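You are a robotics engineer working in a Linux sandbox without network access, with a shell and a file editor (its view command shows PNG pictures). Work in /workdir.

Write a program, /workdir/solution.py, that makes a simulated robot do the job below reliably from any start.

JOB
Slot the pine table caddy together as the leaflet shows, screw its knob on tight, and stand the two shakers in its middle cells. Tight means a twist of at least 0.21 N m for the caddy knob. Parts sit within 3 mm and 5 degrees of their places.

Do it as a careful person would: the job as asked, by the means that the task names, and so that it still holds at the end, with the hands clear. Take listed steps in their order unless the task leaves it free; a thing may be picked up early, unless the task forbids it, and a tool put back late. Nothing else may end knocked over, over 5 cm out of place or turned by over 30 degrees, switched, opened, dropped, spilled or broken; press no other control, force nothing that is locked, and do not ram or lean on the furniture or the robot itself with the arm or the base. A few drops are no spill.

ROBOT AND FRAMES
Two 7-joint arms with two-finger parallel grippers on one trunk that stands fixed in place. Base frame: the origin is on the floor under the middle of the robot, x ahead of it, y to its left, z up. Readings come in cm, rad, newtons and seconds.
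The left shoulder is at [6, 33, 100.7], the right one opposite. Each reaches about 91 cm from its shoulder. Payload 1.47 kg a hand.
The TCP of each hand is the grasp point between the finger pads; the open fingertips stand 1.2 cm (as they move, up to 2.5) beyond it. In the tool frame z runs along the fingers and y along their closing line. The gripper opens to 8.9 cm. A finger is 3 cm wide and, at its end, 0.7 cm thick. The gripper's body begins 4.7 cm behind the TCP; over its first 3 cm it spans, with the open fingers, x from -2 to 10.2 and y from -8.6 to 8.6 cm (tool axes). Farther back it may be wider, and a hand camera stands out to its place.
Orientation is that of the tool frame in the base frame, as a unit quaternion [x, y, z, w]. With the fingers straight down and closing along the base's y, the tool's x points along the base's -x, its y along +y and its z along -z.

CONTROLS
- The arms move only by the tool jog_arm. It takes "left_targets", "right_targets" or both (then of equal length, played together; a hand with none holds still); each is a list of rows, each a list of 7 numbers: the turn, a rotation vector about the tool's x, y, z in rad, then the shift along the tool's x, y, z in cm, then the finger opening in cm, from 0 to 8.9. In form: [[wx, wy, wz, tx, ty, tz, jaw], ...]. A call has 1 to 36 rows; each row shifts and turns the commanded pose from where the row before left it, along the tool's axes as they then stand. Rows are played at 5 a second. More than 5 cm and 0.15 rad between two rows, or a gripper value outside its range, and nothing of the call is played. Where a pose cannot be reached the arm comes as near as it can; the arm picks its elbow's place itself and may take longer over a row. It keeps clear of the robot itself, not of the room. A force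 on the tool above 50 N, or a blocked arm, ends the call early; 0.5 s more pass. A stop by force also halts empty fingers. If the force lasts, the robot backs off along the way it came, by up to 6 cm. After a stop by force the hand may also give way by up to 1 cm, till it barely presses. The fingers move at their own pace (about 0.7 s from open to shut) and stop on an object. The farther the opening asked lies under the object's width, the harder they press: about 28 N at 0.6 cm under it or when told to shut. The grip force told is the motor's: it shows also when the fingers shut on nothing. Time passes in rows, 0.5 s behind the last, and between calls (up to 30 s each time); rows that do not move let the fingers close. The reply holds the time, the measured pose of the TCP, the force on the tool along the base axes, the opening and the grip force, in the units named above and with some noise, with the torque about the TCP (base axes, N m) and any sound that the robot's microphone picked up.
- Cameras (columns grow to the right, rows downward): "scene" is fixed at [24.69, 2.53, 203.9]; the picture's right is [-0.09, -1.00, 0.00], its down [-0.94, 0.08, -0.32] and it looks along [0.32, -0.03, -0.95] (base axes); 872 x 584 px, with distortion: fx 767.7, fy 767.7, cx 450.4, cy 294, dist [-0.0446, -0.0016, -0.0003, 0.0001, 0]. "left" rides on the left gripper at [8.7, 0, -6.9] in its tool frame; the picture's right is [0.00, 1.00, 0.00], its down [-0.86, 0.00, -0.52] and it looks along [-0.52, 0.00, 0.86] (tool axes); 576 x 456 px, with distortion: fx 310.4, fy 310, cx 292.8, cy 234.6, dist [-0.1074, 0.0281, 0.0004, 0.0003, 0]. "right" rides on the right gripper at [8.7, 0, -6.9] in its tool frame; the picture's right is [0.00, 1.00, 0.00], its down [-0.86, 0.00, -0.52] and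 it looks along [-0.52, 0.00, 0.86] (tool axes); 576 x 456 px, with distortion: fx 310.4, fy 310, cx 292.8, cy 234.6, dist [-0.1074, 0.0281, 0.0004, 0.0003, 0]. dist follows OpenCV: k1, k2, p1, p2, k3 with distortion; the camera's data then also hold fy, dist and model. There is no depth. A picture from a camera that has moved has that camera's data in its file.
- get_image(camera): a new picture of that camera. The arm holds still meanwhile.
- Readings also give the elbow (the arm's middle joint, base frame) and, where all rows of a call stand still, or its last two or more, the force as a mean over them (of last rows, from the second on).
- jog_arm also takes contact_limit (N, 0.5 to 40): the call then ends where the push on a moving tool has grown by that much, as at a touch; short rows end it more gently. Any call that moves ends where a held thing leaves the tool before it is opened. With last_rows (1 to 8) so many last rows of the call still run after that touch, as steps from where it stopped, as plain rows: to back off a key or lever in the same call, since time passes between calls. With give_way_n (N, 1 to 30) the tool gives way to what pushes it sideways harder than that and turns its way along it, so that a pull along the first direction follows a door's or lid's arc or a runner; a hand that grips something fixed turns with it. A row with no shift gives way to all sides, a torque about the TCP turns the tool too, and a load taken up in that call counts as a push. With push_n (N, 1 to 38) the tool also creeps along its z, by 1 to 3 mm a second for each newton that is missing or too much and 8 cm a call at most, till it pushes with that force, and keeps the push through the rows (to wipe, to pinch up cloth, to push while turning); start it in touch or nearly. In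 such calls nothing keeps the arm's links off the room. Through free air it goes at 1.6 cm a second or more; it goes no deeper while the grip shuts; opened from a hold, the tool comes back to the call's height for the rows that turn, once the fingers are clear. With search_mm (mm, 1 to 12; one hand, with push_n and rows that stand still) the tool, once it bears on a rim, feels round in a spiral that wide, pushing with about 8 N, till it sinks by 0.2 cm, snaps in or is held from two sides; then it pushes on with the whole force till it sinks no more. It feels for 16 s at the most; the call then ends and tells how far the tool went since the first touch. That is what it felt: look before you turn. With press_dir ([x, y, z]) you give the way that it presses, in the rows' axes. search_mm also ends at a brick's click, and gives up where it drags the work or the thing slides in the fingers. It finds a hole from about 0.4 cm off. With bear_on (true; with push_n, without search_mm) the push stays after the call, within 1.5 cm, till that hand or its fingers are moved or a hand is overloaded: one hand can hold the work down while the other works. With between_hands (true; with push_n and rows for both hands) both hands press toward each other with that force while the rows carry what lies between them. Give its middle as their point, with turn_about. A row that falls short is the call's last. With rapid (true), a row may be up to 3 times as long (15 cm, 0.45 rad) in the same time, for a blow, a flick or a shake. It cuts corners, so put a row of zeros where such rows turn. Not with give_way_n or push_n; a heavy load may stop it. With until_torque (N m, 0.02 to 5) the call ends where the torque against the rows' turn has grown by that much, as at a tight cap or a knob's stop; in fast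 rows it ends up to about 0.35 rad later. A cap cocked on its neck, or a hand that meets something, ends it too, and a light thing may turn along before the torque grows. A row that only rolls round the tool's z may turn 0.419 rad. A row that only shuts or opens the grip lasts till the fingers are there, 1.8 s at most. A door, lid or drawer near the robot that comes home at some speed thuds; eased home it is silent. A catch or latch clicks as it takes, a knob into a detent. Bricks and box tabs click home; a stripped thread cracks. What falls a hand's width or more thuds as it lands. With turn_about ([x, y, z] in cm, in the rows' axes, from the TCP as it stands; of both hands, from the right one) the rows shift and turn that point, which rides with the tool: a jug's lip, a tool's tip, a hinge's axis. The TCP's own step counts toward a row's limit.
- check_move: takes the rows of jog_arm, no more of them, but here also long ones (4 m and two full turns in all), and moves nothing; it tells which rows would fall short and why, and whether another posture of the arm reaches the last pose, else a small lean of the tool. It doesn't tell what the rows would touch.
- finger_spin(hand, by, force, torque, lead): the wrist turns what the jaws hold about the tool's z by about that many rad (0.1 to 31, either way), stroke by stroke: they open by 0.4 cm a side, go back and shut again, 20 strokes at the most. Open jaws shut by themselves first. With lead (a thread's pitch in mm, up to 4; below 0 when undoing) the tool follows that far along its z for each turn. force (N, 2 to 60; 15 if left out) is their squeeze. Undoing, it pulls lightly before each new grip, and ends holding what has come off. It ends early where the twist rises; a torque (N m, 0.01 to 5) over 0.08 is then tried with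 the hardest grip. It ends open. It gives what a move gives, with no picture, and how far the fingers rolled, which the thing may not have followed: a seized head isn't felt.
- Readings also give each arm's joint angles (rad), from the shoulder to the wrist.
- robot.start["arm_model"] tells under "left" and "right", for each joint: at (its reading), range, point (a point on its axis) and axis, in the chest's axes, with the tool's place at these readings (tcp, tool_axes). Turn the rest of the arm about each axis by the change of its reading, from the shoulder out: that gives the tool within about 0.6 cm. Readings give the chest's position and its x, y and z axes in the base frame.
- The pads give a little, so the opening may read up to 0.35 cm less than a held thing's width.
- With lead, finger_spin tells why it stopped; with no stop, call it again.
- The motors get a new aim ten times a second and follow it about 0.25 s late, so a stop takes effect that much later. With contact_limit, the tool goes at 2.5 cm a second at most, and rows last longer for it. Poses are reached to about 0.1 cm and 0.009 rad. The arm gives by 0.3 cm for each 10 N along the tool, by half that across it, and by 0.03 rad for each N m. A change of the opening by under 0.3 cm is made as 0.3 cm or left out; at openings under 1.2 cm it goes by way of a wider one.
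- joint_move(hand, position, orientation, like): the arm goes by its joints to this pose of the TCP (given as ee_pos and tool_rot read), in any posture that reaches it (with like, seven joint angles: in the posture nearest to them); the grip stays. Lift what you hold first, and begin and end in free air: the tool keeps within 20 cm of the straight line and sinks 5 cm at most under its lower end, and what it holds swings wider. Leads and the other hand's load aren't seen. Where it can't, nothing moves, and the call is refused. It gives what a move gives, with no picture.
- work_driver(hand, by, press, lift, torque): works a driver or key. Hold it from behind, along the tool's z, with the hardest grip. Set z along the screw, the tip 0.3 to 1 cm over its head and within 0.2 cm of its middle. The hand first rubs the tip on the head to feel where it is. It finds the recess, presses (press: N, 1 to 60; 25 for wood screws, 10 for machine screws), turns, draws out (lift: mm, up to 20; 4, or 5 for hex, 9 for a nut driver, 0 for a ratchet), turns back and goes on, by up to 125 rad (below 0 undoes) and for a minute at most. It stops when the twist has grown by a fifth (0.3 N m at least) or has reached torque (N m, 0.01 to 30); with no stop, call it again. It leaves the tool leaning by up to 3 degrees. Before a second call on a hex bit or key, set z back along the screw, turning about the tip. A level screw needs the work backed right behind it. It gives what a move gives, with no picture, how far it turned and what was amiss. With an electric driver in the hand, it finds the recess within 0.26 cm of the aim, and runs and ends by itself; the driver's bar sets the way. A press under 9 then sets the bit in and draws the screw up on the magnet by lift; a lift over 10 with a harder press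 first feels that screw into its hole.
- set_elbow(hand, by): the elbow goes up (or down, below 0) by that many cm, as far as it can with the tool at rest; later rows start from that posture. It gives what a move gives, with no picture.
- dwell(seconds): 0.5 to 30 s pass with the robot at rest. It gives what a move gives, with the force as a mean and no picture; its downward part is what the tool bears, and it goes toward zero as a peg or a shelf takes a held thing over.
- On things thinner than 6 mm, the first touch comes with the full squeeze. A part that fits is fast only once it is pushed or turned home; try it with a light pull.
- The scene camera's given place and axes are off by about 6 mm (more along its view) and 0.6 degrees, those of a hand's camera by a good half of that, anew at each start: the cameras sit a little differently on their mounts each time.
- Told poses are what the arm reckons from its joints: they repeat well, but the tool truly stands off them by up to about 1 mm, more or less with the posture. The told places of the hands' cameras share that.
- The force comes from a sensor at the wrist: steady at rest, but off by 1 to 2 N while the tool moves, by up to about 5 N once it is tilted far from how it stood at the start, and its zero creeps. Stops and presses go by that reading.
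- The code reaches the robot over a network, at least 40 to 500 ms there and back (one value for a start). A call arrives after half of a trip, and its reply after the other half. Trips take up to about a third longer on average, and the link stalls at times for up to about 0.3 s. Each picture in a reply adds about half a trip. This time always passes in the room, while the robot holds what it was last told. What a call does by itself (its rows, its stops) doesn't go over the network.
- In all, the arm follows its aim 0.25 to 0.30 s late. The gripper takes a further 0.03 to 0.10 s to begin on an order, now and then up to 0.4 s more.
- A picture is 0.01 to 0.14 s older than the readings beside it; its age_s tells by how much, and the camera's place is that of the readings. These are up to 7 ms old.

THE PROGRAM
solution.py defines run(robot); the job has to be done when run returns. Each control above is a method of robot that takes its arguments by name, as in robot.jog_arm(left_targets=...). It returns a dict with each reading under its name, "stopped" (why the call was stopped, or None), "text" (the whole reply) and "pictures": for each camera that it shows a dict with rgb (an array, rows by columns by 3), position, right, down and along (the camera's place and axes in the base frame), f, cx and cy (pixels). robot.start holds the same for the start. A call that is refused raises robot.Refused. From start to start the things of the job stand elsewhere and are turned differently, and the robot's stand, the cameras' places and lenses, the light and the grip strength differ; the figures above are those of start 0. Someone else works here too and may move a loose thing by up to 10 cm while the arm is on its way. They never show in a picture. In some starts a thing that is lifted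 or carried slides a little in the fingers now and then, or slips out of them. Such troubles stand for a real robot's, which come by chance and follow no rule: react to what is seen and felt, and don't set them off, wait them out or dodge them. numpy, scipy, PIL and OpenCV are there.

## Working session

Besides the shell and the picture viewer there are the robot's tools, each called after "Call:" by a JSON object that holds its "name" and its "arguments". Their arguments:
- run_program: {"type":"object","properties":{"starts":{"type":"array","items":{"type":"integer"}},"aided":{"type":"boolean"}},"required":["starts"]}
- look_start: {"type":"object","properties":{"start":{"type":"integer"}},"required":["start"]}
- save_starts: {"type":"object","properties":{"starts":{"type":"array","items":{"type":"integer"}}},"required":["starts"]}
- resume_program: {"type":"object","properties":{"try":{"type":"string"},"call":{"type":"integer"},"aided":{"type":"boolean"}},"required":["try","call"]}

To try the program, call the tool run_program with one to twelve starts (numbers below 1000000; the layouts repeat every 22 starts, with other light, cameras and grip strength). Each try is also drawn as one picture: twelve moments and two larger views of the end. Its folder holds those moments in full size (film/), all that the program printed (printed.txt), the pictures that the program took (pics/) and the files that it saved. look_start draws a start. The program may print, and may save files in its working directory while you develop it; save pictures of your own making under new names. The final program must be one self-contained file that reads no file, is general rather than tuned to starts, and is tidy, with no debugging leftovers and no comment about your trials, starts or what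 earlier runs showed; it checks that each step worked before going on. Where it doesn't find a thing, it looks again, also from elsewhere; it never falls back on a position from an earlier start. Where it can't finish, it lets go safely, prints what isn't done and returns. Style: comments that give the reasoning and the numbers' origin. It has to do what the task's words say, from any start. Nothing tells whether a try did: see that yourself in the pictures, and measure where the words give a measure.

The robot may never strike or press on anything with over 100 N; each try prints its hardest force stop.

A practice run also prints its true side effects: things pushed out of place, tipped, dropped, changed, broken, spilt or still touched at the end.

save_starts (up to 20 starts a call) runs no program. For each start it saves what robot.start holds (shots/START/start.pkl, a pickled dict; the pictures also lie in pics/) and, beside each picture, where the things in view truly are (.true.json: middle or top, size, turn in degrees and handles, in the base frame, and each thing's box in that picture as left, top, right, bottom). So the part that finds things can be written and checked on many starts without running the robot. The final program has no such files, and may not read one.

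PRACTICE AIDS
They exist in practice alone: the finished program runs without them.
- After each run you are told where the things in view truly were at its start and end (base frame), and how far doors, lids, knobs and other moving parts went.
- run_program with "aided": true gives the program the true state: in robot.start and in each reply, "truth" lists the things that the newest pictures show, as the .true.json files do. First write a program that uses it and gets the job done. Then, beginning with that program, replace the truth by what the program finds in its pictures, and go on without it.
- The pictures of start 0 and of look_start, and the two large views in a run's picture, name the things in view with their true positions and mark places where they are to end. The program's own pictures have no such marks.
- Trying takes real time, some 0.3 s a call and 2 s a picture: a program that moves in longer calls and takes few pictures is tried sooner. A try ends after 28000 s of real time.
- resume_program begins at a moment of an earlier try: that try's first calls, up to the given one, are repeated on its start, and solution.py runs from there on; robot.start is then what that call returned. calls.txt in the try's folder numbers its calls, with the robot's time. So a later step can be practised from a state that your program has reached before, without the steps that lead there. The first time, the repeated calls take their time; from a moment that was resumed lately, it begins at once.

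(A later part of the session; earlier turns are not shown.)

```bash
cd /workdir; cat src/30_vision.py src/40_scene.py
```

```text
# ---------------------------------------------------------------- pictures

def sample(image, uv):
    """The image's values at sub-pixel places."""
    flat = uv.reshape(-1, 2).astype(np.float32)
    grid = np.pad(flat, ((0, -len(flat) % 256 + 256), (0, 0))).reshape(-1, 256, 2)
    values = cv2.remap(image, grid, None, cv2.INTER_LINEAR, borderMode=cv2.BORDER_REPLICATE)
    return values.reshape(-1, *image.shape[2:])[:len(flat)].reshape(uv.shape[:-1] + image.shape[2:])


def ramp(x, x0, x1):
    return np.clip((x - x0) / (x1 - x0), 0, 1)


def chroma(rgb):
    """Log ratios red/green and blue/green, which shadows hardly change."""
    log = np.log(cv2.GaussianBlur(rgb.astype(np.float32), (0, 0), 0.8) + 8)
    return log[..., 0] - log[..., 1], log[..., 2] - log[..., 1]


def white_balance(rgb):
    """Channel gains that bring the green cutting board to its usual colour."""
    u, v = chroma(rgb)
    green = (u < -0.08) & (v < -0.03) & (rgb[..., 1] > 50)
    if green.mean() < 0.02:
        return np.ones(3, np.float32)
    return (vec(125, 155, 132) / np.median(rgb[green], 0)).astype(np.float32)


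def classify(rgb):
    """Soft colour classes. Typical (u, v): cutting board (-.21, -.16), pine (.16...6, -.4...-.7),
    brass (.3, -1.35), the knob's wood (.6, -.47), steel, salt and racks (0, 0)."""
    u, v = chroma(rgb)
    bright = cv2.GaussianBlur(rgb.max(2).astype(np.float32), (0, 0), 0.8)
    grey = ramp(u, -0.17, -0.11) * ramp(u - 0.5 * v, 0.32, 0.2)
    return {"green": ramp(u, -0.07, -0.13) * ramp(v, 0.03, -0.03),
            "wood": ramp(u - 0.5 * v, 0.1, 0.25),
            "brass": ramp(-v - 1.2 * u, 0.3, 0.65),
            "red": ramp(u + 0.5 * v, 0.1, 0.26) * ramp(bright, 200, 150),
            "grey": grey,
            "white": grey * ramp(bright, 70, 120),
            "dark": ramp(bright, 110, 70)}


class View:
    """A picture with its camera: told pose, then the mount's error, then the arm's."""

    def __init__(self, picture, mount=None, blockers=()):
        self.rgb = np.asarray(picture["rgb"]).astype(np.float32)
        self.size = vec(self.rgb.shape[1], self.rgb.shape[0])
        self.focal = vec(picture["f"], picture.get("fy", picture["f"]))
        self.centre = vec(picture["cx"], picture["cy"])
        self.dist = np.array(picture.get("dist", np.zeros(5)), float)
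        u, _, v = np.linalg.svd(np.array([picture[k] for k in ("right", "down", "along")]).T)
        self.told = Frame(picture["position"], u @ v)
        self.mount, self.slack = mount or Frame(), Frame()
        self.blockers = list(blockers)
        self.gain, self._colours = white_balance(self.rgb), None
        smooth = cv2.GaussianBlur(self.rgb, (0, 0), 0.7)
        self.gx = cv2.Sobel(smooth, cv2.CV_32F, 1, 0, scale=1 / 8)
        self.gy = cv2.Sobel(smooth, cv2.CV_32F, 0, 1, scale=1 / 8)
        self.light = cv2.GaussianBlur(self.rgb.max(2), (0, 0), 4) + 30

    def colours(self):
        """How well each pixel fits each colour, from 0 to 1."""
        if self._colours is None:
            self._colours = classify(self.rgb * self.gain)
        return self._colours

    def camera(self):
        return self.told @ self.mount @ self.slack

    def project(self, points):
        p = self.camera().into(points)
        z = np.maximum(p[..., 2], 1e-3)
        x, y = np.clip(p[..., 0] / z, -2, 2), np.clip(p[..., 1] / z, -2, 2)
        k1, k2, p1, p2, k3 = self.dist
        r = x * x + y * y
        g = 1 + r * (k1 + r * (k2 + r * k3))
        return np.stack([x * g + 2 * p1 * x * y + p2 * (r + 2 * x * x),
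                         y * g + p1 * (r + 2 * y * y) + 2 * p2 * x * y], -1) * self.focal + self.centre

    def shows(self, points, bodies=(), border=4):
        """Whether each point is in the picture and hidden by no body and no hand."""
        uv = self.project(points)
        seen = ((uv > border) & (uv < self.size - 1 - border)).all(-1)
        seen &= self.camera().into(points)[:, 2] > 2
        for body in [*self.blockers, *bodies]:
            if seen.any():
                seen[seen] = ~body.hides(self.camera().t, points[seen])
        return seen


# ---------------------------------------------------------------- fitting edges

class Edges:
    """The visible edge points of some bodies in one view, and the picture across them."""

    def __init__(self, view, bodies, others, span):
        self.view, self.bodies = view, bodies
        eye = view.camera().t
        own, owner, points, tangents = [], [], [], []
        for i, body in enumerate(bodies):
            pose = body.world()
            for shape in body.shapes:
                p, t = shape.edges(pose.into(eye))
                own.append(p)
                owner.append(np.full(len(p), i))
                points.append(pose.out(p))
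                tangents.append(t @ pose.R.T)
        own, owner, points, tangents = map(np.concatenate, (own, owner, points, tangents))
        uv = view.project(points)
        way = (view.project(points + 0.01 * tangents) - uv) / 0.01
        scale = view.focal[0] / norm(points - eye, axis=1)
        keep = norm(way, axis=1) > 0.3 * scale     # not seen end on
        keep[keep] = view.shows(points[keep], list(dict.fromkeys([*bodies, *others])))
        keep[keep] = self._alone(uv[keep], unit(way[keep]), scale[keep])
        self.own, self.owner, self.uv = own[keep], owner[keep], uv[keep]
        way = unit(way[keep])
        self.normal = way[:, ::-1] * [1, -1]
        self.steps = np.arange(-span, span + 0.1, 0.5)
        self._scan(way)

    @staticmethod
    def _alone(uv, way, scale):
        """Parallel edges 0.6 to 2.5 px apart blur into one and would bias the fit."""
        alone = np.ones(len(uv), bool)
        if len(uv):
            i, j = cKDTree(uv).query_pairs(0.25 * min(scale.max(), 30) + 2.5, output_type="ndarray").T
            d = uv[j] - uv[i]
            across = np.abs(d[:, 0] * way[i, 1] - d[:, 1] * way[i, 0])
            clash = ((np.abs((way[i] * way[j]).sum(1)) > 0.97) & (across > 0.6) & (across < 2.5)
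                     & (np.abs((d * way[i]).sum(1)) < 0.26 * scale[i]))
            alone[i[clash]] = alone[j[clash]] = False
        return alone

    def _scan(self, way):
        view, n = self.view, self.normal
        line = self.uv[:, None] + self.steps[:, None] * n[:, None]
        gx, gy = (sum(sample(g, line + s * way[:, None]) for s in (-1, 1)) / 2
                  for g in (view.gx, view.gy))
        across = norm(gx * n[:, None, :1] + gy * n[:, None, 1:], axis=2)
        along = norm(gx * way[:, None, :1] + gy * way[:, None, 1:], axis=2)
        contrast = np.maximum(across - along, 0) / sample(view.light, line)
        # Saturating, so a faint edge of wood on wood counts nearly as much as a bright one.
        self.strength = contrast ** 2 / (contrast ** 2 + 0.03 ** 2)
        a, b, c = across[:, :-2], across[:, 1:-1], across[:, 2:]
        self.peak_strength = np.where((b > a) & (b >= c), self.strength[:, 1:-1], 0)
        self.peak_at = self.steps[1:-1] + 0.25 * np.clip((a - c) / np.minimum(a - 2 * b + c, -1e-6), -1, 1)

    def points(self):
        points = np.zeros_like(self.own)
        for i, body in enumerate(self.bodies):
            points[self.owner == i] = body.world().out(self.own[self.owner == i])
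        return points

    def shift(self, points):
        """How far each edge point has moved across its edge since the scan (px)."""
        return ((self.view.project(points) - self.uv) * self.normal).sum(1)

    def slopes(self, frames):
        """The shifts, and their derivatives by a nudge of each frame (6 columns a frame)."""
        view, points = self.view, self.points()
        shift = self.shift(points)
        g = np.stack([(self.shift(points + 0.01 * e) - shift) / 0.01 for e in np.eye(3)], 1)
        J = np.zeros((len(points), 6 * len(frames)))
        for k, frame in enumerate(frames):
            if frame is view.slack or frame is view.mount:
                pose, moves = view.camera(), -np.ones(len(points))
            else:
                riders = [i for i, b in enumerate(self.bodies) if frame in b.chain()]
                pose, moves = frame.world(), np.isin(self.owner, riders)
            if moves.any():
                turn = np.cross(points - pose.out(frame.pivot), g)
                J[:, 6 * k:6 * k + 6] = moves[:, None] * np.c_[g @ pose.R, turn @ pose.R]
        return shift, J

    def match(self, shift, blur):
        """Each point's soft match among the peaks near it: its miss (px) and its weight."""
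        miss = self.peak_at - shift[:, None]
        w = self.peak_strength * np.exp(-0.5 * (miss / blur) ** 2)
        total = w.sum(1)
        return (w * miss).sum(1) / (total + 1e-9), total / (total + 0.25)

    def agreement(self):
        """Each point's edge strength where the model puts it, from 0 to 1."""
        miss = self.peak_at - self.shift(self.points())[:, None]
        return (self.peak_strength * np.exp(-0.5 * (miss / 1.0) ** 2)).max(1, initial=0)


def sweep(views, bodies, others, frame, ranges, span=16):
    """Try a grid of nudges of one frame and keep the best; ranges: {axis: (half width, step)}."""
    axes = list(ranges)
    grids = [np.arange(-round(w / s), round(w / s) + 1) * s for w, s in ranges.values()]
    tries = np.array(list(itertools.product(*grids)))
    score = np.zeros(len(tries))
    for view in views:
        edges = Edges(view, bodies, others, span)
        shift, J = edges.slopes([frame])
        used = np.flatnonzero(np.abs(J).sum(1) > 0)
        if not len(used):
            continue
        used = used[::1 + len(used) // 500]
        ridge = cv2.GaussianBlur(edges.peak_strength[used].astype(np.float32), (13, 1), 2.0)
        ridge = np.pad(ridge, ((0, 0), (1, 1)))
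        at = (shift[used] + tries @ J[used][:, axes].T - edges.steps[0]) * 2
        at = np.clip(np.rint(at), 0, ridge.shape[1] - 1).astype(int)
        score += ridge[np.arange(len(used)), at].sum(1)
    d = np.zeros(6)
    d[axes] = tries[np.argmax(score - 1e-6 * np.abs(tries).sum(1))]
    frame.nudge(d)


def fit(views, bodies, others, free, blurs=(2.5, 1.5, 0.8), expected=None):
    """Adjust frames till the bodies' edges lie on the pictures' edges.

    free: {frame: six standard deviations (cm, rad) of its place and turn; 0 holds it}. A frame
    is drawn toward `expected[frame]`, else toward where it stood; a camera's error toward none.
    Returns {body: (mean agreement, number of points seen)}.
    """
    frames = list(free)
    sigma = np.concatenate([free[f] for f in frames] or [[]])
    active = sigma > 0
    cameras = [f for v in views for f in (v.mount, v.slack)]
    homes = [Frame() if f in cameras else Frame(f.t, f.R) for f in frames]
    homes = [(expected or {}).get(f, h) for f, h in zip(frames, homes)]
    for blur in blurs:
        scans = [Edges(v, bodies, others, 2.5 * blur + 2) for v in views]
        for _ in range(4 if frames else 0):
            off = np.concatenate([f.offset_from(h) for f, h in zip(frames, homes)])
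            A, b = np.diag(sigma[active] ** -2.0), -off[active] / sigma[active] ** 2
            for edges in scans:
                shift, J = edges.slopes(frames)
                miss, w = edges.match(shift, blur)
                # Neighbouring points share their errors, so each counts as good to about 1 px.
                J = J[:, active]
                A, b = A + J.T @ (w[:, None] * J), b + J.T @ (w * miss)
            step = np.zeros(len(sigma))
            step[active] = np.linalg.solve(A, b)
            for frame, d in zip(frames, step.reshape(-1, 6)):
                frame.nudge(d)
    owner = np.concatenate([e.owner for e in scans])
    agree = np.concatenate([e.agreement() for e in scans])
    return {body: (agree[owner == i].sum() / max(1, (owner == i).sum()), int((owner == i).sum()))
            for i, body in enumerate(bodies)}


def colour_match(views, body, others, unseen=0.0):
    """How well the body's worst coloured patch shows where the body is believed to be."""
    pose, scores = body.world(), []
    for colour, points, normals in body.patches:
        points, values = pose.out(points), []
        for view in views:
            p = points[(unit(view.camera().t - points) * (normals @ pose.R.T)).sum(1) > 0.35]
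            p = p[view.shows(p, [b for b in others if b is not body])]
            values += list(sample(view.colours()[colour], view.project(p)))
        if len(values) >= 4:
            scores.append(np.mean(values))
    return min(scores, default=unseen)


# ---------------------------------------------------------------- searching the table

class Plan:
    """A view redrawn from straight above, for any height, over the room the arms can reach."""

    CELL, BINS = 0.2, 12
    X, Y = np.arange(30, 105, CELL), np.arange(-80, 80, CELL)
    MARGIN = 76     # cells; no template reaches farther than 15 cm from its middle

    def __init__(self, view):
        self.view, self.levels, self.maps = view, {}, {}

    def level(self, z):
        """For each cell at this height: its pixel, and whether the picture shows it."""
        if z not in self.levels:
            grid = np.stack(np.broadcast_arrays(self.X[2::5, None], self.Y[None, 2::5], z), -1)
            seen = self.view.shows(grid.reshape(-1, 3), border=0).reshape(grid.shape[:2])
            uv, seen = (cv2.resize(m.astype(np.float32), None, fx=5, fy=5)
                        for m in (self.view.project(grid), seen))
            self.levels[z] = uv, seen > 0.9
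        return self.levels[z]

    def warp(self, image, z):
        return cv2.remap(image, self.level(z)[0], None, cv2.INTER_LINEAR)

    def map(self, z, what):
        """A colour class, or (by number) the edges that run in one of BINS directions; 0 to 255."""
        if (z, what) not in self.maps:
            if isinstance(what, str):
                made = {what: self.warp(self.view.colours()[what], z)}
            else:
                image = cv2.GaussianBlur(self.warp(self.view.rgb, z), (0, 0), 0.6)
                light = (self.warp(self.view.light, z) + 1) ** 2
                gy, gx = (cv2.Sobel(image, cv2.CV_32F, *d, scale=1 / 8) for d in ((1, 0), (0, 1)))
                xx, xy, yy = ((a * b) @ np.ones(3, np.float32) / light
                              for a, b in ((gx, gx), (gx, gy), (gy, gy)))
                made, energy = {}, xx + yy
                for k in range(self.BINS):
                    c, s = (float(f(k * np.pi / self.BINS)) for f in (np.cos, np.sin))
                    along = np.maximum(c * c * xx + 2 * c * s * xy + s * s * yy, 0)
                    made[k] = cv2.blur(np.maximum(energy - 6 * along, 0) / (energy + 0.05 ** 2), (3, 3))
            for key, values in made.items():
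                self.maps[z, key] = (255 * values * self.level(z)[1]).astype(np.uint8)
        return self.maps[z, what]

    def search(self, marks, yaws, count):
        """The best places for a template, as (score, Frame)."""
        m = self.MARGIN
        rows, cols = len(self.X) - m, len(self.Y) - m
        best = best_yaw = np.zeros(((rows - m + 1) // 2, (cols - m + 1) // 2), np.float32)
        for yaw in yaws:
            total, R = np.zeros_like(best), spin(yaw)
            for point, what, weight in marks:
                i, j = np.rint((R @ point)[:2] / self.CELL).astype(int)
                if not isinstance(what, str):
                    what = int(round((what + yaw) * self.BINS / np.pi)) % self.BINS
                total += np.float32(weight / 255) * self.map(round(point[2] * 2) / 2, what)[
                    m + i:rows + i:2, m + j:cols + j:2]
            best, best_yaw = np.maximum(best, total), np.where(total > best, yaw, best_yaw)
        found = []
        for _ in range(count):
            i, j = np.unravel_index(np.argmax(best), best.shape)
            place = Frame((self.X[m + 2 * i], self.Y[m + 2 * j], 0), spin(best_yaw[i, j]))
            found.append((best[i, j], place))
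            best[max(i - 5, 0):i + 6, max(j - 5, 0):j + 6] = 0
        return found


def template(bodies):
    """How bodies that stand about the origin look from above, as marks (point, what, weight):
    `what` is a colour or an edge's direction. Edges weigh 1 in all, colours 0.4."""
    eye, colours, points, tangents = vec(0, 0, 5000), [], [], []
    for body in bodies:
        pose = body.world()
        for shape in body.shapes:
            p, t = shape.edges(pose.into(eye))
            p, t = pose.out(p), t @ pose.R.T
            keep = (np.abs(t[:, 2]) < 0.8) & ~np.any([b.hides(eye, p) for b in bodies], 0)
            if isinstance(shape, Prism) and abs(pose.R[2]).max() > 0.999:
                keep &= p[:, 2] > p[:, 2].max() - 0.3   # only a face's upper edge always shows
            points.append(p[keep])
            tangents.append(t[keep])
        for colour, p, normals in body.patches:
            p = pose.out(p)[(normals @ pose.R.T)[:, 2] > 0.5]
            p = p[:: 1 + len(p) // 14]
            colours += [(q, colour, 1 / len(p)) for q in p]
    total = sum(weight for _, _, weight in colours)
    points, tangents = np.vstack(points), np.vstack(tangents)
    used = np.random.default_rng(0).permutation(len(points))[:110]
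    return ([(q, colour, 0.4 * weight / total) for q, colour, weight in colours]
            + [(points[i], heading(tangents[i]), 1 / len(used)) for i in used])


# ---------------------------------------------------------------- what is where

# How far a fit may move things, as standard deviations (cm, rad).
UPRIGHT = vec(0.5, 0.5, 0.15, 0, 0, 3 * DEG)
LOOSE = vec(0.5, 0.5, 0.5, 6 * DEG, 6 * DEG, 6 * DEG)
ARM_ERROR = vec(0.05, 0.05, 0.05, 0.001, 0.001, 0.001)
MOUNT_ERROR = vec(0.5, 0.5, 0.5, 0.01, 0.01, 0.01)
SHOWN = 0.3     # things that are there score 0.4 to 0.8 in a picture, look-alikes under 0.25


def is_turned(body):
    return isinstance(body.shapes[0], Turned)


def lean(body):
    return angle_between(body.world().R[:, 2], EZ)


def stands(body):
    return lean(body) < 25 * DEG


def lying(body, height):
    """A turned body on its side about the origin, its top toward x, on a face at this height.
    The knob's bulb is thicker than its foot; a shaker's cap is thinner than its glass."""
    tilt, middle = (86, 1.42) if body.shapes is KNOB else (92, 1.9)
    R = rot(EY * tilt * DEG)
    return Frame(EZ * (height + middle) - R @ body.pivot, R)


class Scene:
    """The program's belief about the table, kept up to date from pictures."""

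    def __init__(self):
        self.mat = Body("cutting board", MAT)
        # The leaflet leans back from just behind the cutting board; the hands stay out of there.
        steps = [block(x, 60, -45, 45, -2, z) for x, z in ((19, 6), (22, 14), (25, 27))]
        self.backdrop = Body("leaflet", steps, parent=self.mat)
        self.floor = new_floor()
        self.long_rack, long_boards = new_rack("long rack", 19, 15.6, [
            ("side rail", SIDE_RAIL, -6), ("side rail", SIDE_RAIL, 0), ("middle rail", MIDDLE_RAIL, 6)])
        self.short_rack, self.cross_boards = new_rack("short rack", 11, 19.2, [
            ("cross board", CROSS_BOARD, y) for y in (7.8, 2.6, -2.6, -7.8)])
        self.side_rails, self.middle_rail = long_boards[:2], long_boards[2]
        self.boards = long_boards + self.cross_boards
        self.knob = new_knob()
        self.shakers = [new_shaker("salt shaker", "white"), new_shaker("pepper shaker", "dark")]
        self.known = []     # the bodies that have been found
        self.scores = {}    # for the last fit: {body: (agreement of its edges, points seen)}

    def top(self):
        """Height of the cutting board's top."""
        return self.mat.t[2]

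    def support(self, point):
        """Height of what is under a point: the cutting board or the table."""
        on_mat = (np.abs(self.mat.into(point)) < self.mat.high)[:2].all()
        return self.top() - (0 if on_mat else MAT_THICK)

    def family(self, body):
        """A body and all that rides with it."""
        return [b for b in dict.fromkeys([body, *self.boards, self.knob, *self.shakers])
                if body in b.chain()]

    def besides(self, bodies):
        return [b for b in self.known if b not in bodies]

    def forget(self, body):
        self.known = self.besides(self.family(body))

    def room(self, points, ignore=()):
        """Each point's distance from the table and all that is on it."""
        table = points[:, 2] - self.top() + MAT_THICK + 100 * (self.mat in ignore)
        bodies = [b for b in [*self.known, self.backdrop] if b not in ignore]
        return np.min([table, *(body.distance(points) for body in bodies)], 0)

    def clearance(self, balls, ignore=()):
        return (self.room(balls[:, :3], ignore) - balls[:, 3]).min(initial=np.inf)

    # -- fitting

    def lay(self, body):
        """Give a lying turned body the height and slant at which it rests on what is under it."""
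        pose, shape = body.world(), body.shapes[0]
        h = np.linspace(0.4, shape.h[-1] - 0.4, 15)
        drops = np.arange(1.5, -3.0, -0.04)
        centres = pose.out(h[:, None] * EZ)[:, None] + drops[:, None] * EZ
        room = self.room(centres.reshape(-1, 3), [body]).reshape(len(h), -1)
        touch = room < shape.radius(h)[:, None]
        touch[:, -1] = True
        z = centres[np.arange(len(h)), touch.argmax(1), 2]
        # It lies on the two points, one each side of its middle, that hold the middle highest.
        middle = body.pivot[2]
        slopes = [(z[i], (z[j] - z[i]) / (h[j] - h[i]), h[i]) for i in range(8) for j in range(8, 15)]
        height, slope = max((z0 + slope * (middle - h0), slope) for z0, slope, h0 in slopes)
        R = spin(heading(pose.R[:, 2])) @ rot(EY * np.arccos(np.clip(slope, -0.6, 0.6)))
        body.put(Frame(np.r_[body.middle()[:2], height] - R @ body.pivot, R))

    def settle(self, body, views, wide=1.0):
        """Fit a body and what rides with it to the views; returns how well it shows (0 to 1)."""
        group = self.family(body)
        others, shift = self.besides(group), (wide, 0.125)
        if body.tipped:
            sweep(views, group, others, body, {0: shift, 1: shift, 2: shift}, 24)
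            sweep(views, group, others, body, {k: (9 * DEG, 1.5 * DEG) for k in (3, 4, 5)})
            free = LOOSE
        elif stands(body):
            turn = {} if is_turned(body) else {5: (3 * DEG, 0.75 * DEG)}
            sweep(views, group, others, body, {0: shift, 1: shift, 2: (0.3, 0.3), **turn}, 24)
            free = UPRIGHT
        else:
            for _ in range(2):      # its own x axis points down
                self.lay(body)
                sweep(views, group, others, body, {1: shift, 2: shift, 3: (12 * DEG, 3 * DEG)}, 24)
            self.lay(body)
            free = vec(0.1, 0.5, 0.5, 6 * DEG, 1.5 * DEG, 0)
        self.adjust(views, group, {body: free})
        return self.judge(group, views)

    def adjust(self, views, bodies, free, blurs=(2, 1.2, 0.8)):
        """Fit the bodies to the views; those that ride with another keep within their play."""
        riders = [b for b in bodies if b.home]
        self.scores = fit(views, bodies, self.known, {**{b: b.play for b in riders}, **free}, blurs,
                          {b: b.home for b in riders if b not in free})

    def judge(self, bodies, views):
        """One figure for the edges (of the last fit) and the colours of some bodies."""
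        seen = sum(self.scores[b][1] for b in bodies)
        edges = sum(self.scores[b][0] * self.scores[b][1] for b in bodies) / (seen + 10)
        shown = [b for b in bodies if self.scores[b][1] > 0.1 * seen] or bodies
        return edges * ramp(np.mean([colour_match(views, b, self.known) for b in shown]), 0.15, 0.6)

    def calibrate(self, views):
        """Find the cameras' mounting errors: all views have to show the same rigid things."""
        roots = [self.mat, self.floor, self.long_rack, self.short_rack]
        bodies = sum(map(self.family, roots), [])
        for view in views:
            sweep([view], bodies, [], view.slack, {2: (1.2, 0.3), 3: (0.05, 0.005), 4: (0.05, 0.005)}, 24)
            fit([view], bodies, [], {view.slack: 2 * MOUNT_ERROR}, (3, 1.5))
        free = {**{v.mount: MOUNT_ERROR for v in views}, **{v.slack: ARM_ERROR for v in views},
                **{b: UPRIGHT * [1, 1, 4, 1, 1, 1] for b in roots}}
        self.adjust(views, bodies, free, (1.5,))
        for view in views:
            view.slack.put(Frame())
        self.adjust(views, bodies, free)
        self.mat.t[2] = self.floor.t[2]     # the floor's edges are the sharper ones
        return self.judge(bodies[1:], views)

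    # -- searching

    def find_mat(self, views):
        """The green rectangle; the height at which it has its true size is its height."""
        green = np.any([Plan(view).map(75.0, "green") > 127 for view in views], 0)
        mask = cv2.morphologyEx(green.astype(np.uint8), cv2.MORPH_OPEN, np.ones((3, 3)))
        # Things that stand on the board cut its green into pieces, so join these first.
        _, labels, stats, _ = cv2.connectedComponentsWithStats(cv2.dilate(mask, np.ones((15, 15))))
        if len(stats) < 2:
            return False
        i, j = np.nonzero(mask * (labels == 1 + np.argmax(stats[1:, cv2.CC_STAT_AREA])))
        corners = cv2.boxPoints(cv2.minAreaRect(np.c_[Plan.X[i], Plan.Y[j]].astype(np.float32)))
        short, long = sorted([corners[1] - corners[0], corners[2] - corners[1]], key=norm)
        scale = norm(short) / 33
        if not (0.8 < scale < 1.25 and abs(norm(long) - 72) < 12):
            return False
        eye = np.mean([v.camera().t for v in views], 0)
        self.mat.put(Frame(eye + (np.r_[corners.mean(0), 75.0] - eye) / scale,
                           spin(wrap(heading(short), np.pi))))
        self.known = [self.mat]
        sweep(views, [self.mat], [], self.mat, {1: (2, 0.2), 2: (2.4, 0.2)})
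        # The cameras aren't calibrated yet, so each view may be off by their mounting error.
        free = {self.mat: UPRIGHT * [4, 4, 20, 1, 1, 1], **{v.slack: MOUNT_ERROR for v in views}}
        return fit(views, [self.mat], [], free, (5, 3, 2, 1))[self.mat][0] > SHOWN

    def rests(self, body):
        """The ways a body may rest on the table, each as (pose about the origin, yaws to try)."""
        top = self.top()
        if not is_turned(body):
            period = np.pi if body is not self.long_rack else 2 * np.pi
            return [(Frame(EZ * top), np.arange(0, period, 4 * DEG))]
        upright = [(Frame(EZ * z), [0.0]) for z in (top, top - MAT_THICK)]
        return upright + [(lying(body, top - MAT_THICK / 2), np.arange(0, 2 * np.pi, 10 * DEG))]

    def possible(self, body):
        """Whether the body would be on the table near the cutting board, and in nothing else."""
        pose = body.world()
        x, y, _ = self.mat.into(body.middle())
        floats = stands(body) and abs(pose.t[2] - self.support(body.middle())) > 0.8
        solid = np.vstack([body.balls, np.r_[body.pivot, 0.7]])
        ignore = [self.mat, self.backdrop, *self.family(body)]
        return (-24 < x < 19 and abs(y) < 62 and not floats
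                and self.clearance(pose.carry(solid), ignore) > -0.9)

    def find(self, body, plans, checks=()):
        """Search plans for a body. The best few places are fitted, also to the views `checks`."""
        before, views = body.world(), [*(plan.view for plan in plans), *checks]
        body.home, queue, best = None, [], (SHOWN, None)
        self.forget(body)
        for rest, yaws in self.rests(body):
            body.put(rest)
            marks, places = template(self.family(body)), []
            hits = [hit for plan in plans for hit in plan.search(marks, yaws, 25)]
            for _, place in sorted(hits, key=lambda hit: -hit[0]):
                body.put(place @ rest)
                new = all(np.greater(place.apart(p), (1.0, 20 * DEG)).any() for p in places)
                if new and len(places) < 4 and self.possible(body):
                    queue.append((len(places), body.world()))
                    places.append(place)
        for _, pose in sorted(queue, key=lambda entry: entry[0]):
            body.put(pose)
            score = self.settle(body, views, 0.6)
            if score > best[0] and self.possible(body):
                best = score, body.world()
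            if best[0] > 0.6:
                break
        body.put(best[1] or before)
        self.known += self.family(body) if best[1] else []
        return best[0] if best[1] else 0.0
```

```bash
cd /workdir; cat src/50_arm.py src/60_crew.py
```

```text
# ---------------------------------------------------------------- the arms

# From the arm model: TCP to wrist along and across the tool; the two long links, and how far
# each is kinked from the axis that it rolls about.
HAND_LENGTH, WRIST_OFFSET = 24.7, 7.6
UPPER_ARM, FOREARM, KINKS = 29.77, 35.12, vec(10.2, 12.7) * DEG
STRETCH = UPPER_ARM + FOREARM - 1.5     # the elbow is never made quite straight
CAMERA = vec(8.7, 0, -6.9)              # in the tool frame
CAMERA_TILT = 31 * DEG                  # the tool's tilt at which the camera looks straight down


class Dropped(Trouble):
    """A held thing has left the fingers."""

    def __init__(self, body):
        super().__init__(f"the {body.name} slipped out of the fingers")
        self.body = body


class Refusal(Trouble):
    """The robot didn't take an order."""


class Arm:
    def __init__(self, robot, side):
        self.robot, self.side, self.sign = robot, side, 1 if side == "left" else -1
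        start = robot.start
        model = start["arm_model"][side]
        chest = Frame(start["chest position"], np.array(start["chest axes"]).T)
        self.q0, self.limits = np.array(model["at"]), np.array(model["range"]).T
        self.joints, self.axes = chest.out(model["point"]), unit(model["axis"] @ chest.R.T)
        self.tool0 = chest @ Frame(model["tcp"], np.array(model["tool_axes"]).T)
        self.shoulder = self.joints[0]
        aside = self.shoulder + vec(47, 6 * self.sign, 0)       # beside the work, above all of it
        self.rest = Frame(aside, tool_axes(self.azimuth(aside), 15 * DEG))
        self.tool, self.mount = Frame(), Frame()    # measured pose; the camera's mounting error
        self.pinch = Frame(parent=self.tool)        # a held thing rides with this and may slide
        self.held, self.other = None, None
        self.taken_at = None                        # the tool's pose when it took what it holds
        self.jaw, self.jaw_sent = OPEN, None        # the opening asked for
        self.read(start)

    def read(self, reply):
        turn = Rotation.from_quat(reply[self.side + "_tool_rot"]).as_matrix()
        self.tool.put(Frame(reply[self.side + "_ee_pos"], turn))
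        self.q = np.array(reply[self.side + "_joint angles"])
        self.gap = reply[self.side + "_finger_gap"]

    # -- what the arm can reach

    def forward(self, q):
        """The tool's pose and its derivatives by the joint angles."""
        link, axes, points = Frame(), [], []
        for joint, axis, angle in zip(self.joints, self.axes, q - self.q0):
            axes.append(link.R @ axis)
            points.append(link.out(joint))
            R = rot(axis * angle)
            link = link @ Frame(joint - R @ joint, R)
        pose = link @ self.tool0
        return pose, np.vstack([np.cross(axes, pose.t - points).T, np.transpose(axes)])

    def posture(self, pose):
        """Joint angles for a pose (or a stack of poses) with the elbow straight up. The wrist is
        bent down or sideways if that takes at most 2 rad of forearm roll, else up."""
        down, up = self._posture(pose, 1), self._posture(pose, -1)
        return np.where(np.abs(down[..., 4:5]) < 2, down, up)

    def _posture(self, pose, bend):
        x, z = pose.R[..., 0], pose.R[..., 2]
        flange = pose.t - HAND_LENGTH * z - self.shoulder
        offset = square_to(unit(flange * [1, 1, 0]) + EZ, z)
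        for _ in range(5):      # the wrist's place and the forearm's direction depend on each other
            wrist = flange - WRIST_OFFSET * offset
            cosine = (dot(wrist, wrist) - UPPER_ARM ** 2 - FOREARM ** 2) / (2 * UPPER_ARM * FOREARM)
            elbow = np.arccos(np.clip(cosine, -1, 1))
            lift = (np.arccos(unit(wrist)[..., 2]) - KINKS[0]
                    - np.arctan2(FOREARM * np.sin(elbow), UPPER_ARM + FOREARM * np.cos(elbow)))
            elbow += KINKS.sum()
            ahead, pitch = unit(wrist * [1, 1, 0]), (lift + elbow)[..., None]
            forearm = np.sin(pitch) * ahead + np.cos(pitch) * EZ
            offset = unit(offset + 2 * bend * square_to(forearm, z))
        under = np.cos(pitch) * ahead - np.sin(pitch) * EZ
        mirror = -self.sign
        return np.stack([mirror * heading(ahead), lift, 0 * lift, elbow,
                         mirror * angle_about(forearm, under, bend * square_to(z, forearm)),
                         bend * np.arccos(np.clip(dot(forearm, z), -1, 1)),
                         mirror * angle_about(z, offset, x)], -1)

    def follow(self, q, poses):
        """The joint angles after a path, or None if it comes near a joint's limit or a straight
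        wrist, where the arm would wind itself up. The arm moves its joints as little as it can."""
        weights = vec(1, 1, 1, 30, 30, 30)      # 1 rad counts as 30 cm
        low, high = self.limits + [[0.12], [-0.12]]
        for pose in [*poses, poses[-1]]:
            now, J = self.forward(q)
            J, miss = J * weights[:, None], weights * np.r_[pose.t - now.t, rotvec(pose.R @ now.R.T)]
            q = q + J.T @ np.linalg.solve(J @ J.T + 0.3 * np.eye(6), miss)
            if abs(q[5]) < 0.15 or np.any((q < low) | (q > high)):
                return None
        return q

    def azimuth(self, point):
        return heading(point - self.shoulder)

    def spare(self, pose):
        """How much farther (cm) the arm could stretch at this pose."""
        z = pose.R[..., 2]
        flange = pose.t - HAND_LENGTH * z - self.shoulder
        return STRETCH - norm(flange - WRIST_OFFSET * square_to(flange, z), axis=-1)

    def twist(self, pose):
        """How far the hand is turned from having its camera on the side away from the shoulder."""
        return wrap(heading(np.cross(EZ, pose.R[:, 1])) - self.azimuth(pose.t))

    def strain(self, poses, rise=0.0):
        """How awkward each pose and the way up from it are for this arm; infinite if too much."""
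        t, R = np.array([p.t for p in poses]), np.array([p.R for p in poses])
        stack = Frame([t, t + EZ * np.reshape(rise, (-1, 1))], [R, R])
        q, spare = self.posture(stack), self.spare(stack)
        roll, bend, turn = q[..., 4], q[..., 5], q[..., 6]
        camera_up, fingers_up = R[:, 2, 0], R[:, 2, 2]
        crossing = np.maximum(10 - self.sign * t[:, 1], 0)      # into the other arm's half
        cost = (0.3 * np.maximum(3 - spare, 0) + (turn / 1.9) ** 4 + 0.25 * roll ** 2 + 3 * (bend < 0)
                + (0.35 / (np.abs(bend) + 0.01)) ** 3 + (1 + fingers_up) ** 2 + 0.02 * crossing)
        bad = ((spare < -0.3) | (np.abs(turn) > 2.6) | (np.abs(bend) < 0.25) | (bend < -1.4)
               | (q[..., 3] > 2.9) | (camera_up < -0.6) | (fingers_up > 0.1))
        return np.where(bad, np.inf, cost).max(0)

    def path(self, a, b):
        """Close poses from a to b, turning the way that keeps the last joint within its range."""
        yaws = [self.azimuth(p.t) + self.twist(p) for p in (a, b)]
        a, b = (Frame(p.t, spin(-yaw) @ p.R) for p, yaw in zip((a, b), yaws))
        distance, angle = a.apart(b)
        n = int(max(distance / 1.5, angle / (6 * DEG), abs(yaws[1] - yaws[0]) / (6 * DEG))) + 1
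        poses = [(a.toward(b, s), yaws[0] + s * (yaws[1] - yaws[0])) for s in np.arange(1, n + 1) / n]
        return [self.leaned(Frame(p.t, spin(yaw) @ p.R)) for p, yaw in poses]

    def leaned(self, pose):
        """The pose, leaned toward the shoulder as far as it takes to bring it within reach."""
        axis = spin(self.azimuth(pose.t)) @ -EY
        for _ in range(40):
            if self.spare(pose) >= -0.3:
                break
            pose = Frame(pose.t, rot(axis * DEG) @ pose.R)
        return pose

    def balls(self, pose=None, gap=None):
        """Hand, wrist and forearm as balls in the base frame."""
        pose = pose or self.tool
        z = pose.R[:, 2]
        out = spin(self.azimuth(pose.t)) @ vec(1, 0, 1)
        wrist = pose.t - HAND_LENGTH * z - WRIST_OFFSET * square_to(out, z)
        bend = np.sqrt(max(33 ** 2 - (norm(wrist - self.shoulder) / 2) ** 2, 0))
        elbow = (wrist + self.shoulder) / 2 + EZ * bend
        forearm = [np.r_[wrist + s * (elbow - wrist), 5.5] for s in (0, 0.25, 0.5, 0.75)]
        return np.vstack([pose.carry(hand_balls(round(self.gap if gap is None else gap, 1))), forearm])

    def load(self, pose):
        """The held thing as balls, with the tool at this pose."""
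        if not self.held:
            return np.zeros((0, 4))
        return (pose @ self.in_hand()).carry(self.held.balls)

    def swept(self, poses, gap=None):
        """Hand, arm and load as balls, at all of these poses."""
        return np.vstack([self.balls(p, gap) for p in poses] + [self.load(p) for p in poses])

    def in_hand(self):
        return self.pinch @ self.held

    # -- moving

    def call(self, control, **arguments):
        try:
            reply = getattr(self.robot, control)(**arguments)
        except self.robot.Refused as refusal:
            raise Refusal(f"{control} was refused: {refusal}") from None
        self.read(reply)
        self.other.read(reply)
        stopped = reply["stopped"] or ""
        if "left the tool" in stopped and control == "jog_arm":
            self.call("dwell", seconds=0.6)     # the fingers need that long to close on nothing
        for arm in (self, self.other):
            if arm.held and arm.gap < 0.25:
                raise Dropped(arm.let_go())
        return stopped

    def play(self, rows, **options):
        """Play rows of (turn, shift); returns why they were stopped, if they were."""
        if self.jaw != self.jaw_sent:       # a row of its own lasts till the fingers are there
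            rows = [np.zeros(6), *rows]
        rows, self.jaw_sent = [[*map(float, row), float(self.jaw)] for row in rows], self.jaw
        for first in range(0, len(rows), 36):
            stopped = self.call("jog_arm", **{self.side + "_targets": rows[first:first + 36]}, **options)
            if stopped:
                return stopped
        return ""

    def rows(self, leg, pace):
        """Rows along a list of poses, starting and ending gently."""
        turn = 0.1 if self.held else 0.14       # a row may turn 0.15 rad
        effort = np.cumsum([0] + [max(np.divide(a.apart(b), (pace, turn))) + 1e-9
                                  for a, b in zip(leg, leg[1:])])
        steps = [0.5] + [1] * int(np.ceil(effort[-1] - 1.25)) + [0.5, 0.25] if effort[-1] > 0.6 else [1]
        marks = np.interp(np.cumsum(steps) / sum(steps) * effort[-1], effort, np.arange(len(leg)))
        index = np.minimum(marks.astype(int), len(leg) - 2)
        poses = [leg[0]] + [leg[i].toward(leg[i + 1], m - i) for i, m in zip(index, marks)]
        moves = [a.inverse() @ b for a, b in zip(poses, poses[1:])]
        return [np.r_[rotvec(move.R), move.t] for move in moves]

    def move(self, *legs, pace=None, **options):
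        """Go through poses, or lists of poses that are passed without slowing down."""
        rows, at = [], self.tool.world()
        for leg in legs:
            leg = [at, *(leg if isinstance(leg, list) else [leg])]
            rows += self.rows(leg, pace or (3.0 if self.held else 4.5))
            at = leg[-1]
        # A row at rest lets the arm, which follows 0.3 s late, arrive before it is read.
        return self.play(rows + [np.zeros(6)], **options)

    def go(self, *legs, **options):
        """A move through free air that has to arrive."""
        goal = legs[-1][-1] if isinstance(legs[-1], list) else legs[-1]
        stopped = self.move(*legs, **options)
        if "passed its limit" in stopped:
            raise Trouble(f"the {self.side} hand met something: {stopped}")
        if not self.at(goal) and self.at(goal, 1.5, 6 * DEG):
            stopped = self.move(goal, **options)
        if not self.at(goal):
            raise Trouble(f"the {self.side} hand didn't arrive: {stopped or 'it fell short'}")

    def at(self, pose, distance=0.35, angle=1.3 * DEG):
        return np.all(np.less(self.tool.apart(pose), (distance, angle)))

    def feel(self, goal, force, pace=0.3, enough=0.0):
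        """Go straight on till something resists; returns how much of the way is left.

        The force reading wavers while the tool moves, so a stop with more than `enough` of
        the way left counts only if a second try gets no farther.
        """
        way, left = unit(goal.t - self.tool.t), np.inf
        for _ in range(5):
            stopped = self.move(goal, pace=pace, contact_limit=force)
            before, left = left, (goal.t - self.tool.t) @ way
            if not stopped or left <= enough or before - left < 0.1:
                break
        return left

    def swing_to(self, pose, like=None):
        """Go by the joints, as a rule into the elbow-up posture; only for poses in free air."""
        like = self.posture(pose) if like is None else like
        self.call("joint_move", hand=self.side, position=pose.t.tolist(), like=like.tolist(),
                  orientation=Rotation.from_matrix(pose.R).as_quat().tolist())

    def busy(self):
        return self.held or self.jaw == 0

    def set_jaw(self, opening):
        self.jaw, self.jaw_sent = opening, None
        self.play([])

    def hold(self, body, point):
        """Note that the body is in the fingers, which touch it round this point."""
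        pose = body.world()
        self.pinch.put(Frame(point, self.tool.R), self.tool)
        body.put(pose, self.pinch)
        self.pinch.t[1] = 0     # the fingers have centred it
        self.held, self.taken_at = body, self.tool.world()
        body.home, body.tipped = None, False

    def let_go(self):
        body, self.held = self.held, None
        body.put(body.world())
        return body

    def look(self):
        picture = self.robot.get_image(camera=self.side)["pictures"][self.side]
        hands = [Body("hand", hand_shapes(round(a.gap, 1)), a.tool.t, a.tool.R) for a in (self, self.other)]
        return View(picture, self.mount, hands)


def camera_pose(target, yaw, slope, distance, raised=0.0):
    """The tool pose that puts the camera `distance` from a target, seeing it `slope` from the
    vertical toward `yaw`, and `raised` above the picture's middle, clear of the fingers."""
    R = tool_axes(yaw, CAMERA_TILT + slope - raised)
    return Frame(target - distance * tool_axes(yaw, slope)[:, 2] - R @ CAMERA, R)


# ---------------------------------------------------------------- getting about and looking

SAFE = 1.5      # room kept round hand and load while they travel
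APART = 2.5     # room kept between the two arms


def between(a, b):
    """The least room between two sets of balls."""
    b = b[(np.abs(b[:, :3] - a[:, :3].mean(0)) < np.ptp(a[:, :3], axis=0) + 20).all(1)]
    return (cdist(a[:, :3], b[:, :3]) - a[:, 3:] - b[:, 3]).min(initial=20.0)


class Crew:
    """Both arms, moving among the things of the scene and keeping the scene up to date."""

    def __init__(self, robot):
        self.scene = Scene()
        self.arms = left, right = Arm(robot, "left"), Arm(robot, "right")
        left.other, right.other = right, left
        self.worker = None      # the arm that last took something
        self.making_way = False
        self.doubtful = set()   # things that someone may have moved

    def ways(self, arm, start, goal, detour):
        """Ways between two poses, the short ones first, each as (up, across, down) poses.
        A detour draws the hand back toward its shoulder at one end or both."""
        inward = spin(arm.azimuth(goal.t)) @ -EX
        yield [], [start, goal], []
        for back, on in [(0, 0)] + [(0, 12), (12, 0), (12, 12), (20, 20)] * detour:
            for rise in np.arange(0, 26, 1.5):
                height = max(start.t[2], goal.t[2]) + rise
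                a, b = (p.moved(EZ * (height - p.t[2])) for p in (start, goal))
                across = [a] + [a.moved(back * inward)] * bool(back) + [b.moved(on * inward)]
                across += [goal.moved(on * inward), goal] * bool(on)
                yield ([start, a] * int(height > start.t[2] + 0.05), across,
                       [b, goal] * int(height > goal.t[2] + 0.05 and not on))

    def route(self, arm, goal, detour=False):
        """The first way to a pose that keeps clear of things and of the other arm, as
        (legs up and across, leg down); None if there is none."""
        start = arm.tool.world()
        ignore = self.scene.family(arm.held) if arm.held else []
        other = arm.other.swept([arm.other.tool])
        apart = min(APART, between(arm.swept([start]), other) - 0.2)
        crossings = 0
        for way in self.ways(arm, start, goal, detour):
            up, across, down = ([arm.path(a, b) for a, b in zip(p, p[1:])] for p in way)
            if self.scene.clearance(arm.swept(sum(across, [arm.leaned(way[1][0])])), ignore) >= SAFE:
                if between(arm.swept(sum(up + across + down, [])[::-2]), other) > apart:
                    return up + across, down
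                crossings += 1
                if crossings > 1 and not detour:
                    break
        return None

    def free_way(self, arm, goal):
        """A route for which the other hand has made way if it had to and could."""
        way = self.route(arm, goal)
        if not way and self.make_way(arm.other):
            way = self.route(arm, goal)
        way = way or self.route(arm, goal, True)
        if not way:
            raise Trouble(f"there is no free way for the {arm.side} hand")
        return way

    def make_way(self, arm):
        """Withdraw a hand unless it is busy or is itself being waited for."""
        if arm.busy() or self.making_way:
            return False
        self.making_way = True
        try:
            self.withdraw(arm)
        finally:
            self.making_way = False
        return True

    def travel(self, arm, goal, jaw=None):
        """Take a hand to a pose, in a posture from which it can go on."""
        if jaw is not None and not arm.held:
            arm.jaw = jaw
        if arm.at(goal, 0.1, 0.5 * DEG) and arm.jaw == arm.jaw_sent:
            return
        over, down = self.free_way(arm, goal)
        # The elbow drifts with every move, so an empty hand takes the chance to set it right.
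        q = arm.follow(arm.q, sum(over + down, []))
        if q is None or not arm.held and np.abs(q - arm.posture(goal)).max() > 0.8:
            if self.swing_over(arm, goal):
                over, down = self.free_way(arm, goal)
        arm.go(*over)
        if down:
            arm.go(*down)

    def swing_over(self, arm, goal):
        """Go by the joints to a pose high over the goal; says whether that could be done."""
        scene, start = self.scene, arm.tool.world()
        ignore = scene.family(arm.held) if arm.held else []
        # Such a move may sink 5 cm under its lower end, and what is held hangs farther down.
        height = max(b.top() for b in scene.besides(ignore)) + 9 + 9 * bool(arm.held)
        start, high = (arm.leaned(p.moved(EZ * max(height - p.t[2], 0))) for p in (start, goal))
        inward = spin(arm.azimuth(goal.t)) @ -EX
        ends = [high.moved(back * inward) for back in (0, 5, -5, 12)]
        rise = arm.path(arm.tool.world(), start)
        first = arm.follow(arm.q, rise)
        first = arm.q if first is None else first
        for end, cost in zip(ends, arm.strain(ends)):
            postures = np.linspace(first, arm.posture(end), 11)
            poses = [arm.forward(q)[0] for q in postures]
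            if cost == np.inf or scene.clearance(arm.swept(poses[1:]), ignore) < SAFE + 1:
                continue
            near = between(arm.swept(rise + poses), arm.other.swept([arm.other.tool])) < APART + 1
            if near and not self.make_way(arm.other):
                continue
            if not arm.at(start, 1, 5 * DEG):
                arm.move(rise)
            # A swing that would dip too far to be allowed is made in two halves.
            dip = min(start.t[2], end.t[2]) - min(pose.t[2] for pose in poses)
            with contextlib.suppress(Refusal):
                if dip > 4:
                    arm.swing_to(poses[5], postures[5])
                arm.swing_to(end)
                return True
        return False

    def withdraw(self, arm):
        """Send a hand out of the way; with a load, over where that came from, so that it would
        fall on the table if it slipped."""
        if arm.held:
            low = (arm.load(arm.taken_at) @ vec(0, 0, 1, -1)).min()
            self.travel(arm, arm.leaned(arm.taken_at.moved(EZ * (self.scene.top() + 12 - low))))
        else:
            self.travel(arm, arm.rest, OPEN)

    # -- looking

    def vantage(self, arm, target, slopes, distance, avoid=None, merit=lambda eye: 1):
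        """The best pose to see a point from, as (cost, pose).

        avoid: balls to keep away from; merit: how good a place is for the camera, from 0 to 1.
        """
        choices = list(itertools.product(range(-75, 76, 15), slopes, (0, 4, 8), (7, 18)))
        poses = [camera_pose(target, arm.azimuth(target) + turn * DEG, slope * DEG, distance + extra, up * DEG)
                 for turn, slope, extra, up in choices]
        costs = arm.strain(poses) + [0.1 * extra + 0.03 * (abs(slope - slopes[0]) + up)
                                     for _, slope, extra, up in choices]
        best = np.inf, None
        for i in np.argsort(costs):
            if costs[i] >= best[0]:
                break
            cost = costs[i] + 8 * (1 - merit(poses[i].out(CAMERA)))
            if cost < best[0] and self.is_free(arm, poses[i], avoid):
                best = cost, poses[i]
        return best

    def is_free(self, arm, pose, avoid=None):
        balls = arm.balls(pose, OPEN)
        return (self.scene.clearance(balls) > SAFE + 0.3
                and (avoid is None or between(balls, avoid) > APART + 0.5))

    def look(self, arm):
        """A picture. Loose things that should show in it and don't are noted as doubtful."""
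        scene, view = self.scene, arm.look()
        for body in (*scene.shakers, scene.knob):
            if body in scene.known and not body.parent and colour_match([view], body, scene.known, 1) < 0.15:
                self.doubtful.add(body)
        return view

    def look_at(self, target, slopes, distance):
        """A picture of a point, by the hand that gets there best; None if neither does."""
        options = [(*self.vantage(arm, target, slopes, distance), arm) for arm in self.arms if not arm.held]
        _, pose, arm = min(options, key=lambda option: option[0])
        if pose is None:
            return None
        self.travel(arm, pose, OPEN)
        self.worker = None
        return arm.look()

    def sees(self, body, views, wide=1.0):
        """Whether the body, with what it rides on, shows about where it is believed to be.
        If so, the belief is corrected."""
        root = body.chain()[-1]
        group = self.scene.family(root)
        before = [Frame(b.t, b.R) for b in group]
        if self.scene.settle(root, views, wide) > SHOWN and (
                body is root or self.scene.judge([body], views) > 0.8 * SHOWN):
            return True
        for b, pose in zip(group, before):
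            b.put(b.parent.world() @ pose if b.parent else pose, b.parent)
        return False

    def overview(self, spots):
        """Pictures straight down; each spot is the camera's place in the cutting board's axes."""
        views, self.worker = [], None
        for arm in self.arms:
            if arm.held:
                self.withdraw(arm)
        for x, y, height in spots:
            arm = self.arms[int(y < 0)]
            arm = arm.other if arm.held else arm
            pose = arm.leaned(camera_pose(self.scene.mat.out((x, y, 0)), 0, 0, height))
            if arm.strain([pose], -1) < np.inf:
                self.travel(arm, pose, OPEN)
                views.append(arm.look())
        return views

    def locate(self, body, views=()):
        """Find a thing anew: in the given views, else from above, else from nearer by."""
        self.scene.forget(body)
        for spots in ([], [(-9, 19, 43), (-9, -22, 43)], [(-3, 9, 33), (-12, -9, 33)],
                      [(-8, 42, 38), (-8, -44, 38)], [(-13, 14, 33), (2, -22, 33)]):
            views = self.overview(spots) if spots else views
            score = self.scene.find(body, [Plan(view) for view in views]) if views else 0
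            if score:
                # What shows poorly is confirmed from close by, and from another side.
                near = score < 1.8 * SHOWN and self.look_at(body.middle(), (15, 0, 30), 21)
                if not near or self.sees(body, [near]):
                    return
                self.scene.forget(body)
        raise Trouble(f"the {body.name} is nowhere to be seen")

    def take_stock(self, lost=None):
        """Look over the whole table, and find what isn't where it was."""
        scene = self.scene
        if lost:
            scene.forget(lost)
        views = self.overview([(-9, 19, 43), (-9, -22, 43)])
        things = [scene.floor, scene.long_rack, scene.short_rack, *scene.shakers, scene.knob, *scene.boards]
        loose = [b for b in things if b.parent is None]
        for body in loose:
            if body in scene.known and not self.sees(body, views):
                scene.forget(body)
        for body in loose:
            if body not in scene.known:
                self.locate(body, views)
        self.doubtful.clear()

    def survey(self):
        """Find the cutting board and the kit, and calibrate both hand cameras on them."""
        scene = self.scene
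        # From 43 cm up, two pictures cover all of the table that the arms can work on.
        for x, y in ((60, 6), (56, -6), (56, 18)):
            for arm in self.arms:
                arm.swing_to(camera_pose(vec(x, y + 22 * arm.sign, 75), 0, 0, 43))
            views = [arm.look() for arm in self.arms]
            plans = [Plan(view) for view in views]
            if scene.find_mat(views) and all(
                    scene.find(b, plans) for b in (scene.floor, scene.long_rack, scene.short_rack)):
                break
        else:
            raise Trouble("the cutting board with the kit on it is nowhere to be seen")
        # Tilting and rolling a hand tells its camera's error from that of the things' places.
        for arm in self.arms:
            self.withdraw(arm.other)
            toward = arm.azimuth(scene.floor.t)
            place = scene.floor.t + spin(toward) @ vec(-14, 0, 21.5)
            poses = [Frame(place + 3 * EZ * bool(roll), tool_axes(toward, tilt * DEG) @ spin(roll * DEG))
                     for tilt, roll in ((22, 80), (12, 0), (22, -80))]
            _, aslant = self.vantage(arm, scene.floor.t, (30, 25, 35), 30)
            for pose in poses + [aslant] * bool(aslant):
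                self.travel(arm, arm.leaned(pose), OPEN)
                views.append(arm.look())
        if scene.calibrate(views) < 1.5 * SHOWN:
            raise Trouble("the pictures don't agree with each other")
        for body in (*scene.shakers, scene.knob):
            scene.forget(body)
        for body in (*scene.shakers, scene.knob):
            self.locate(body, views[:2])
```

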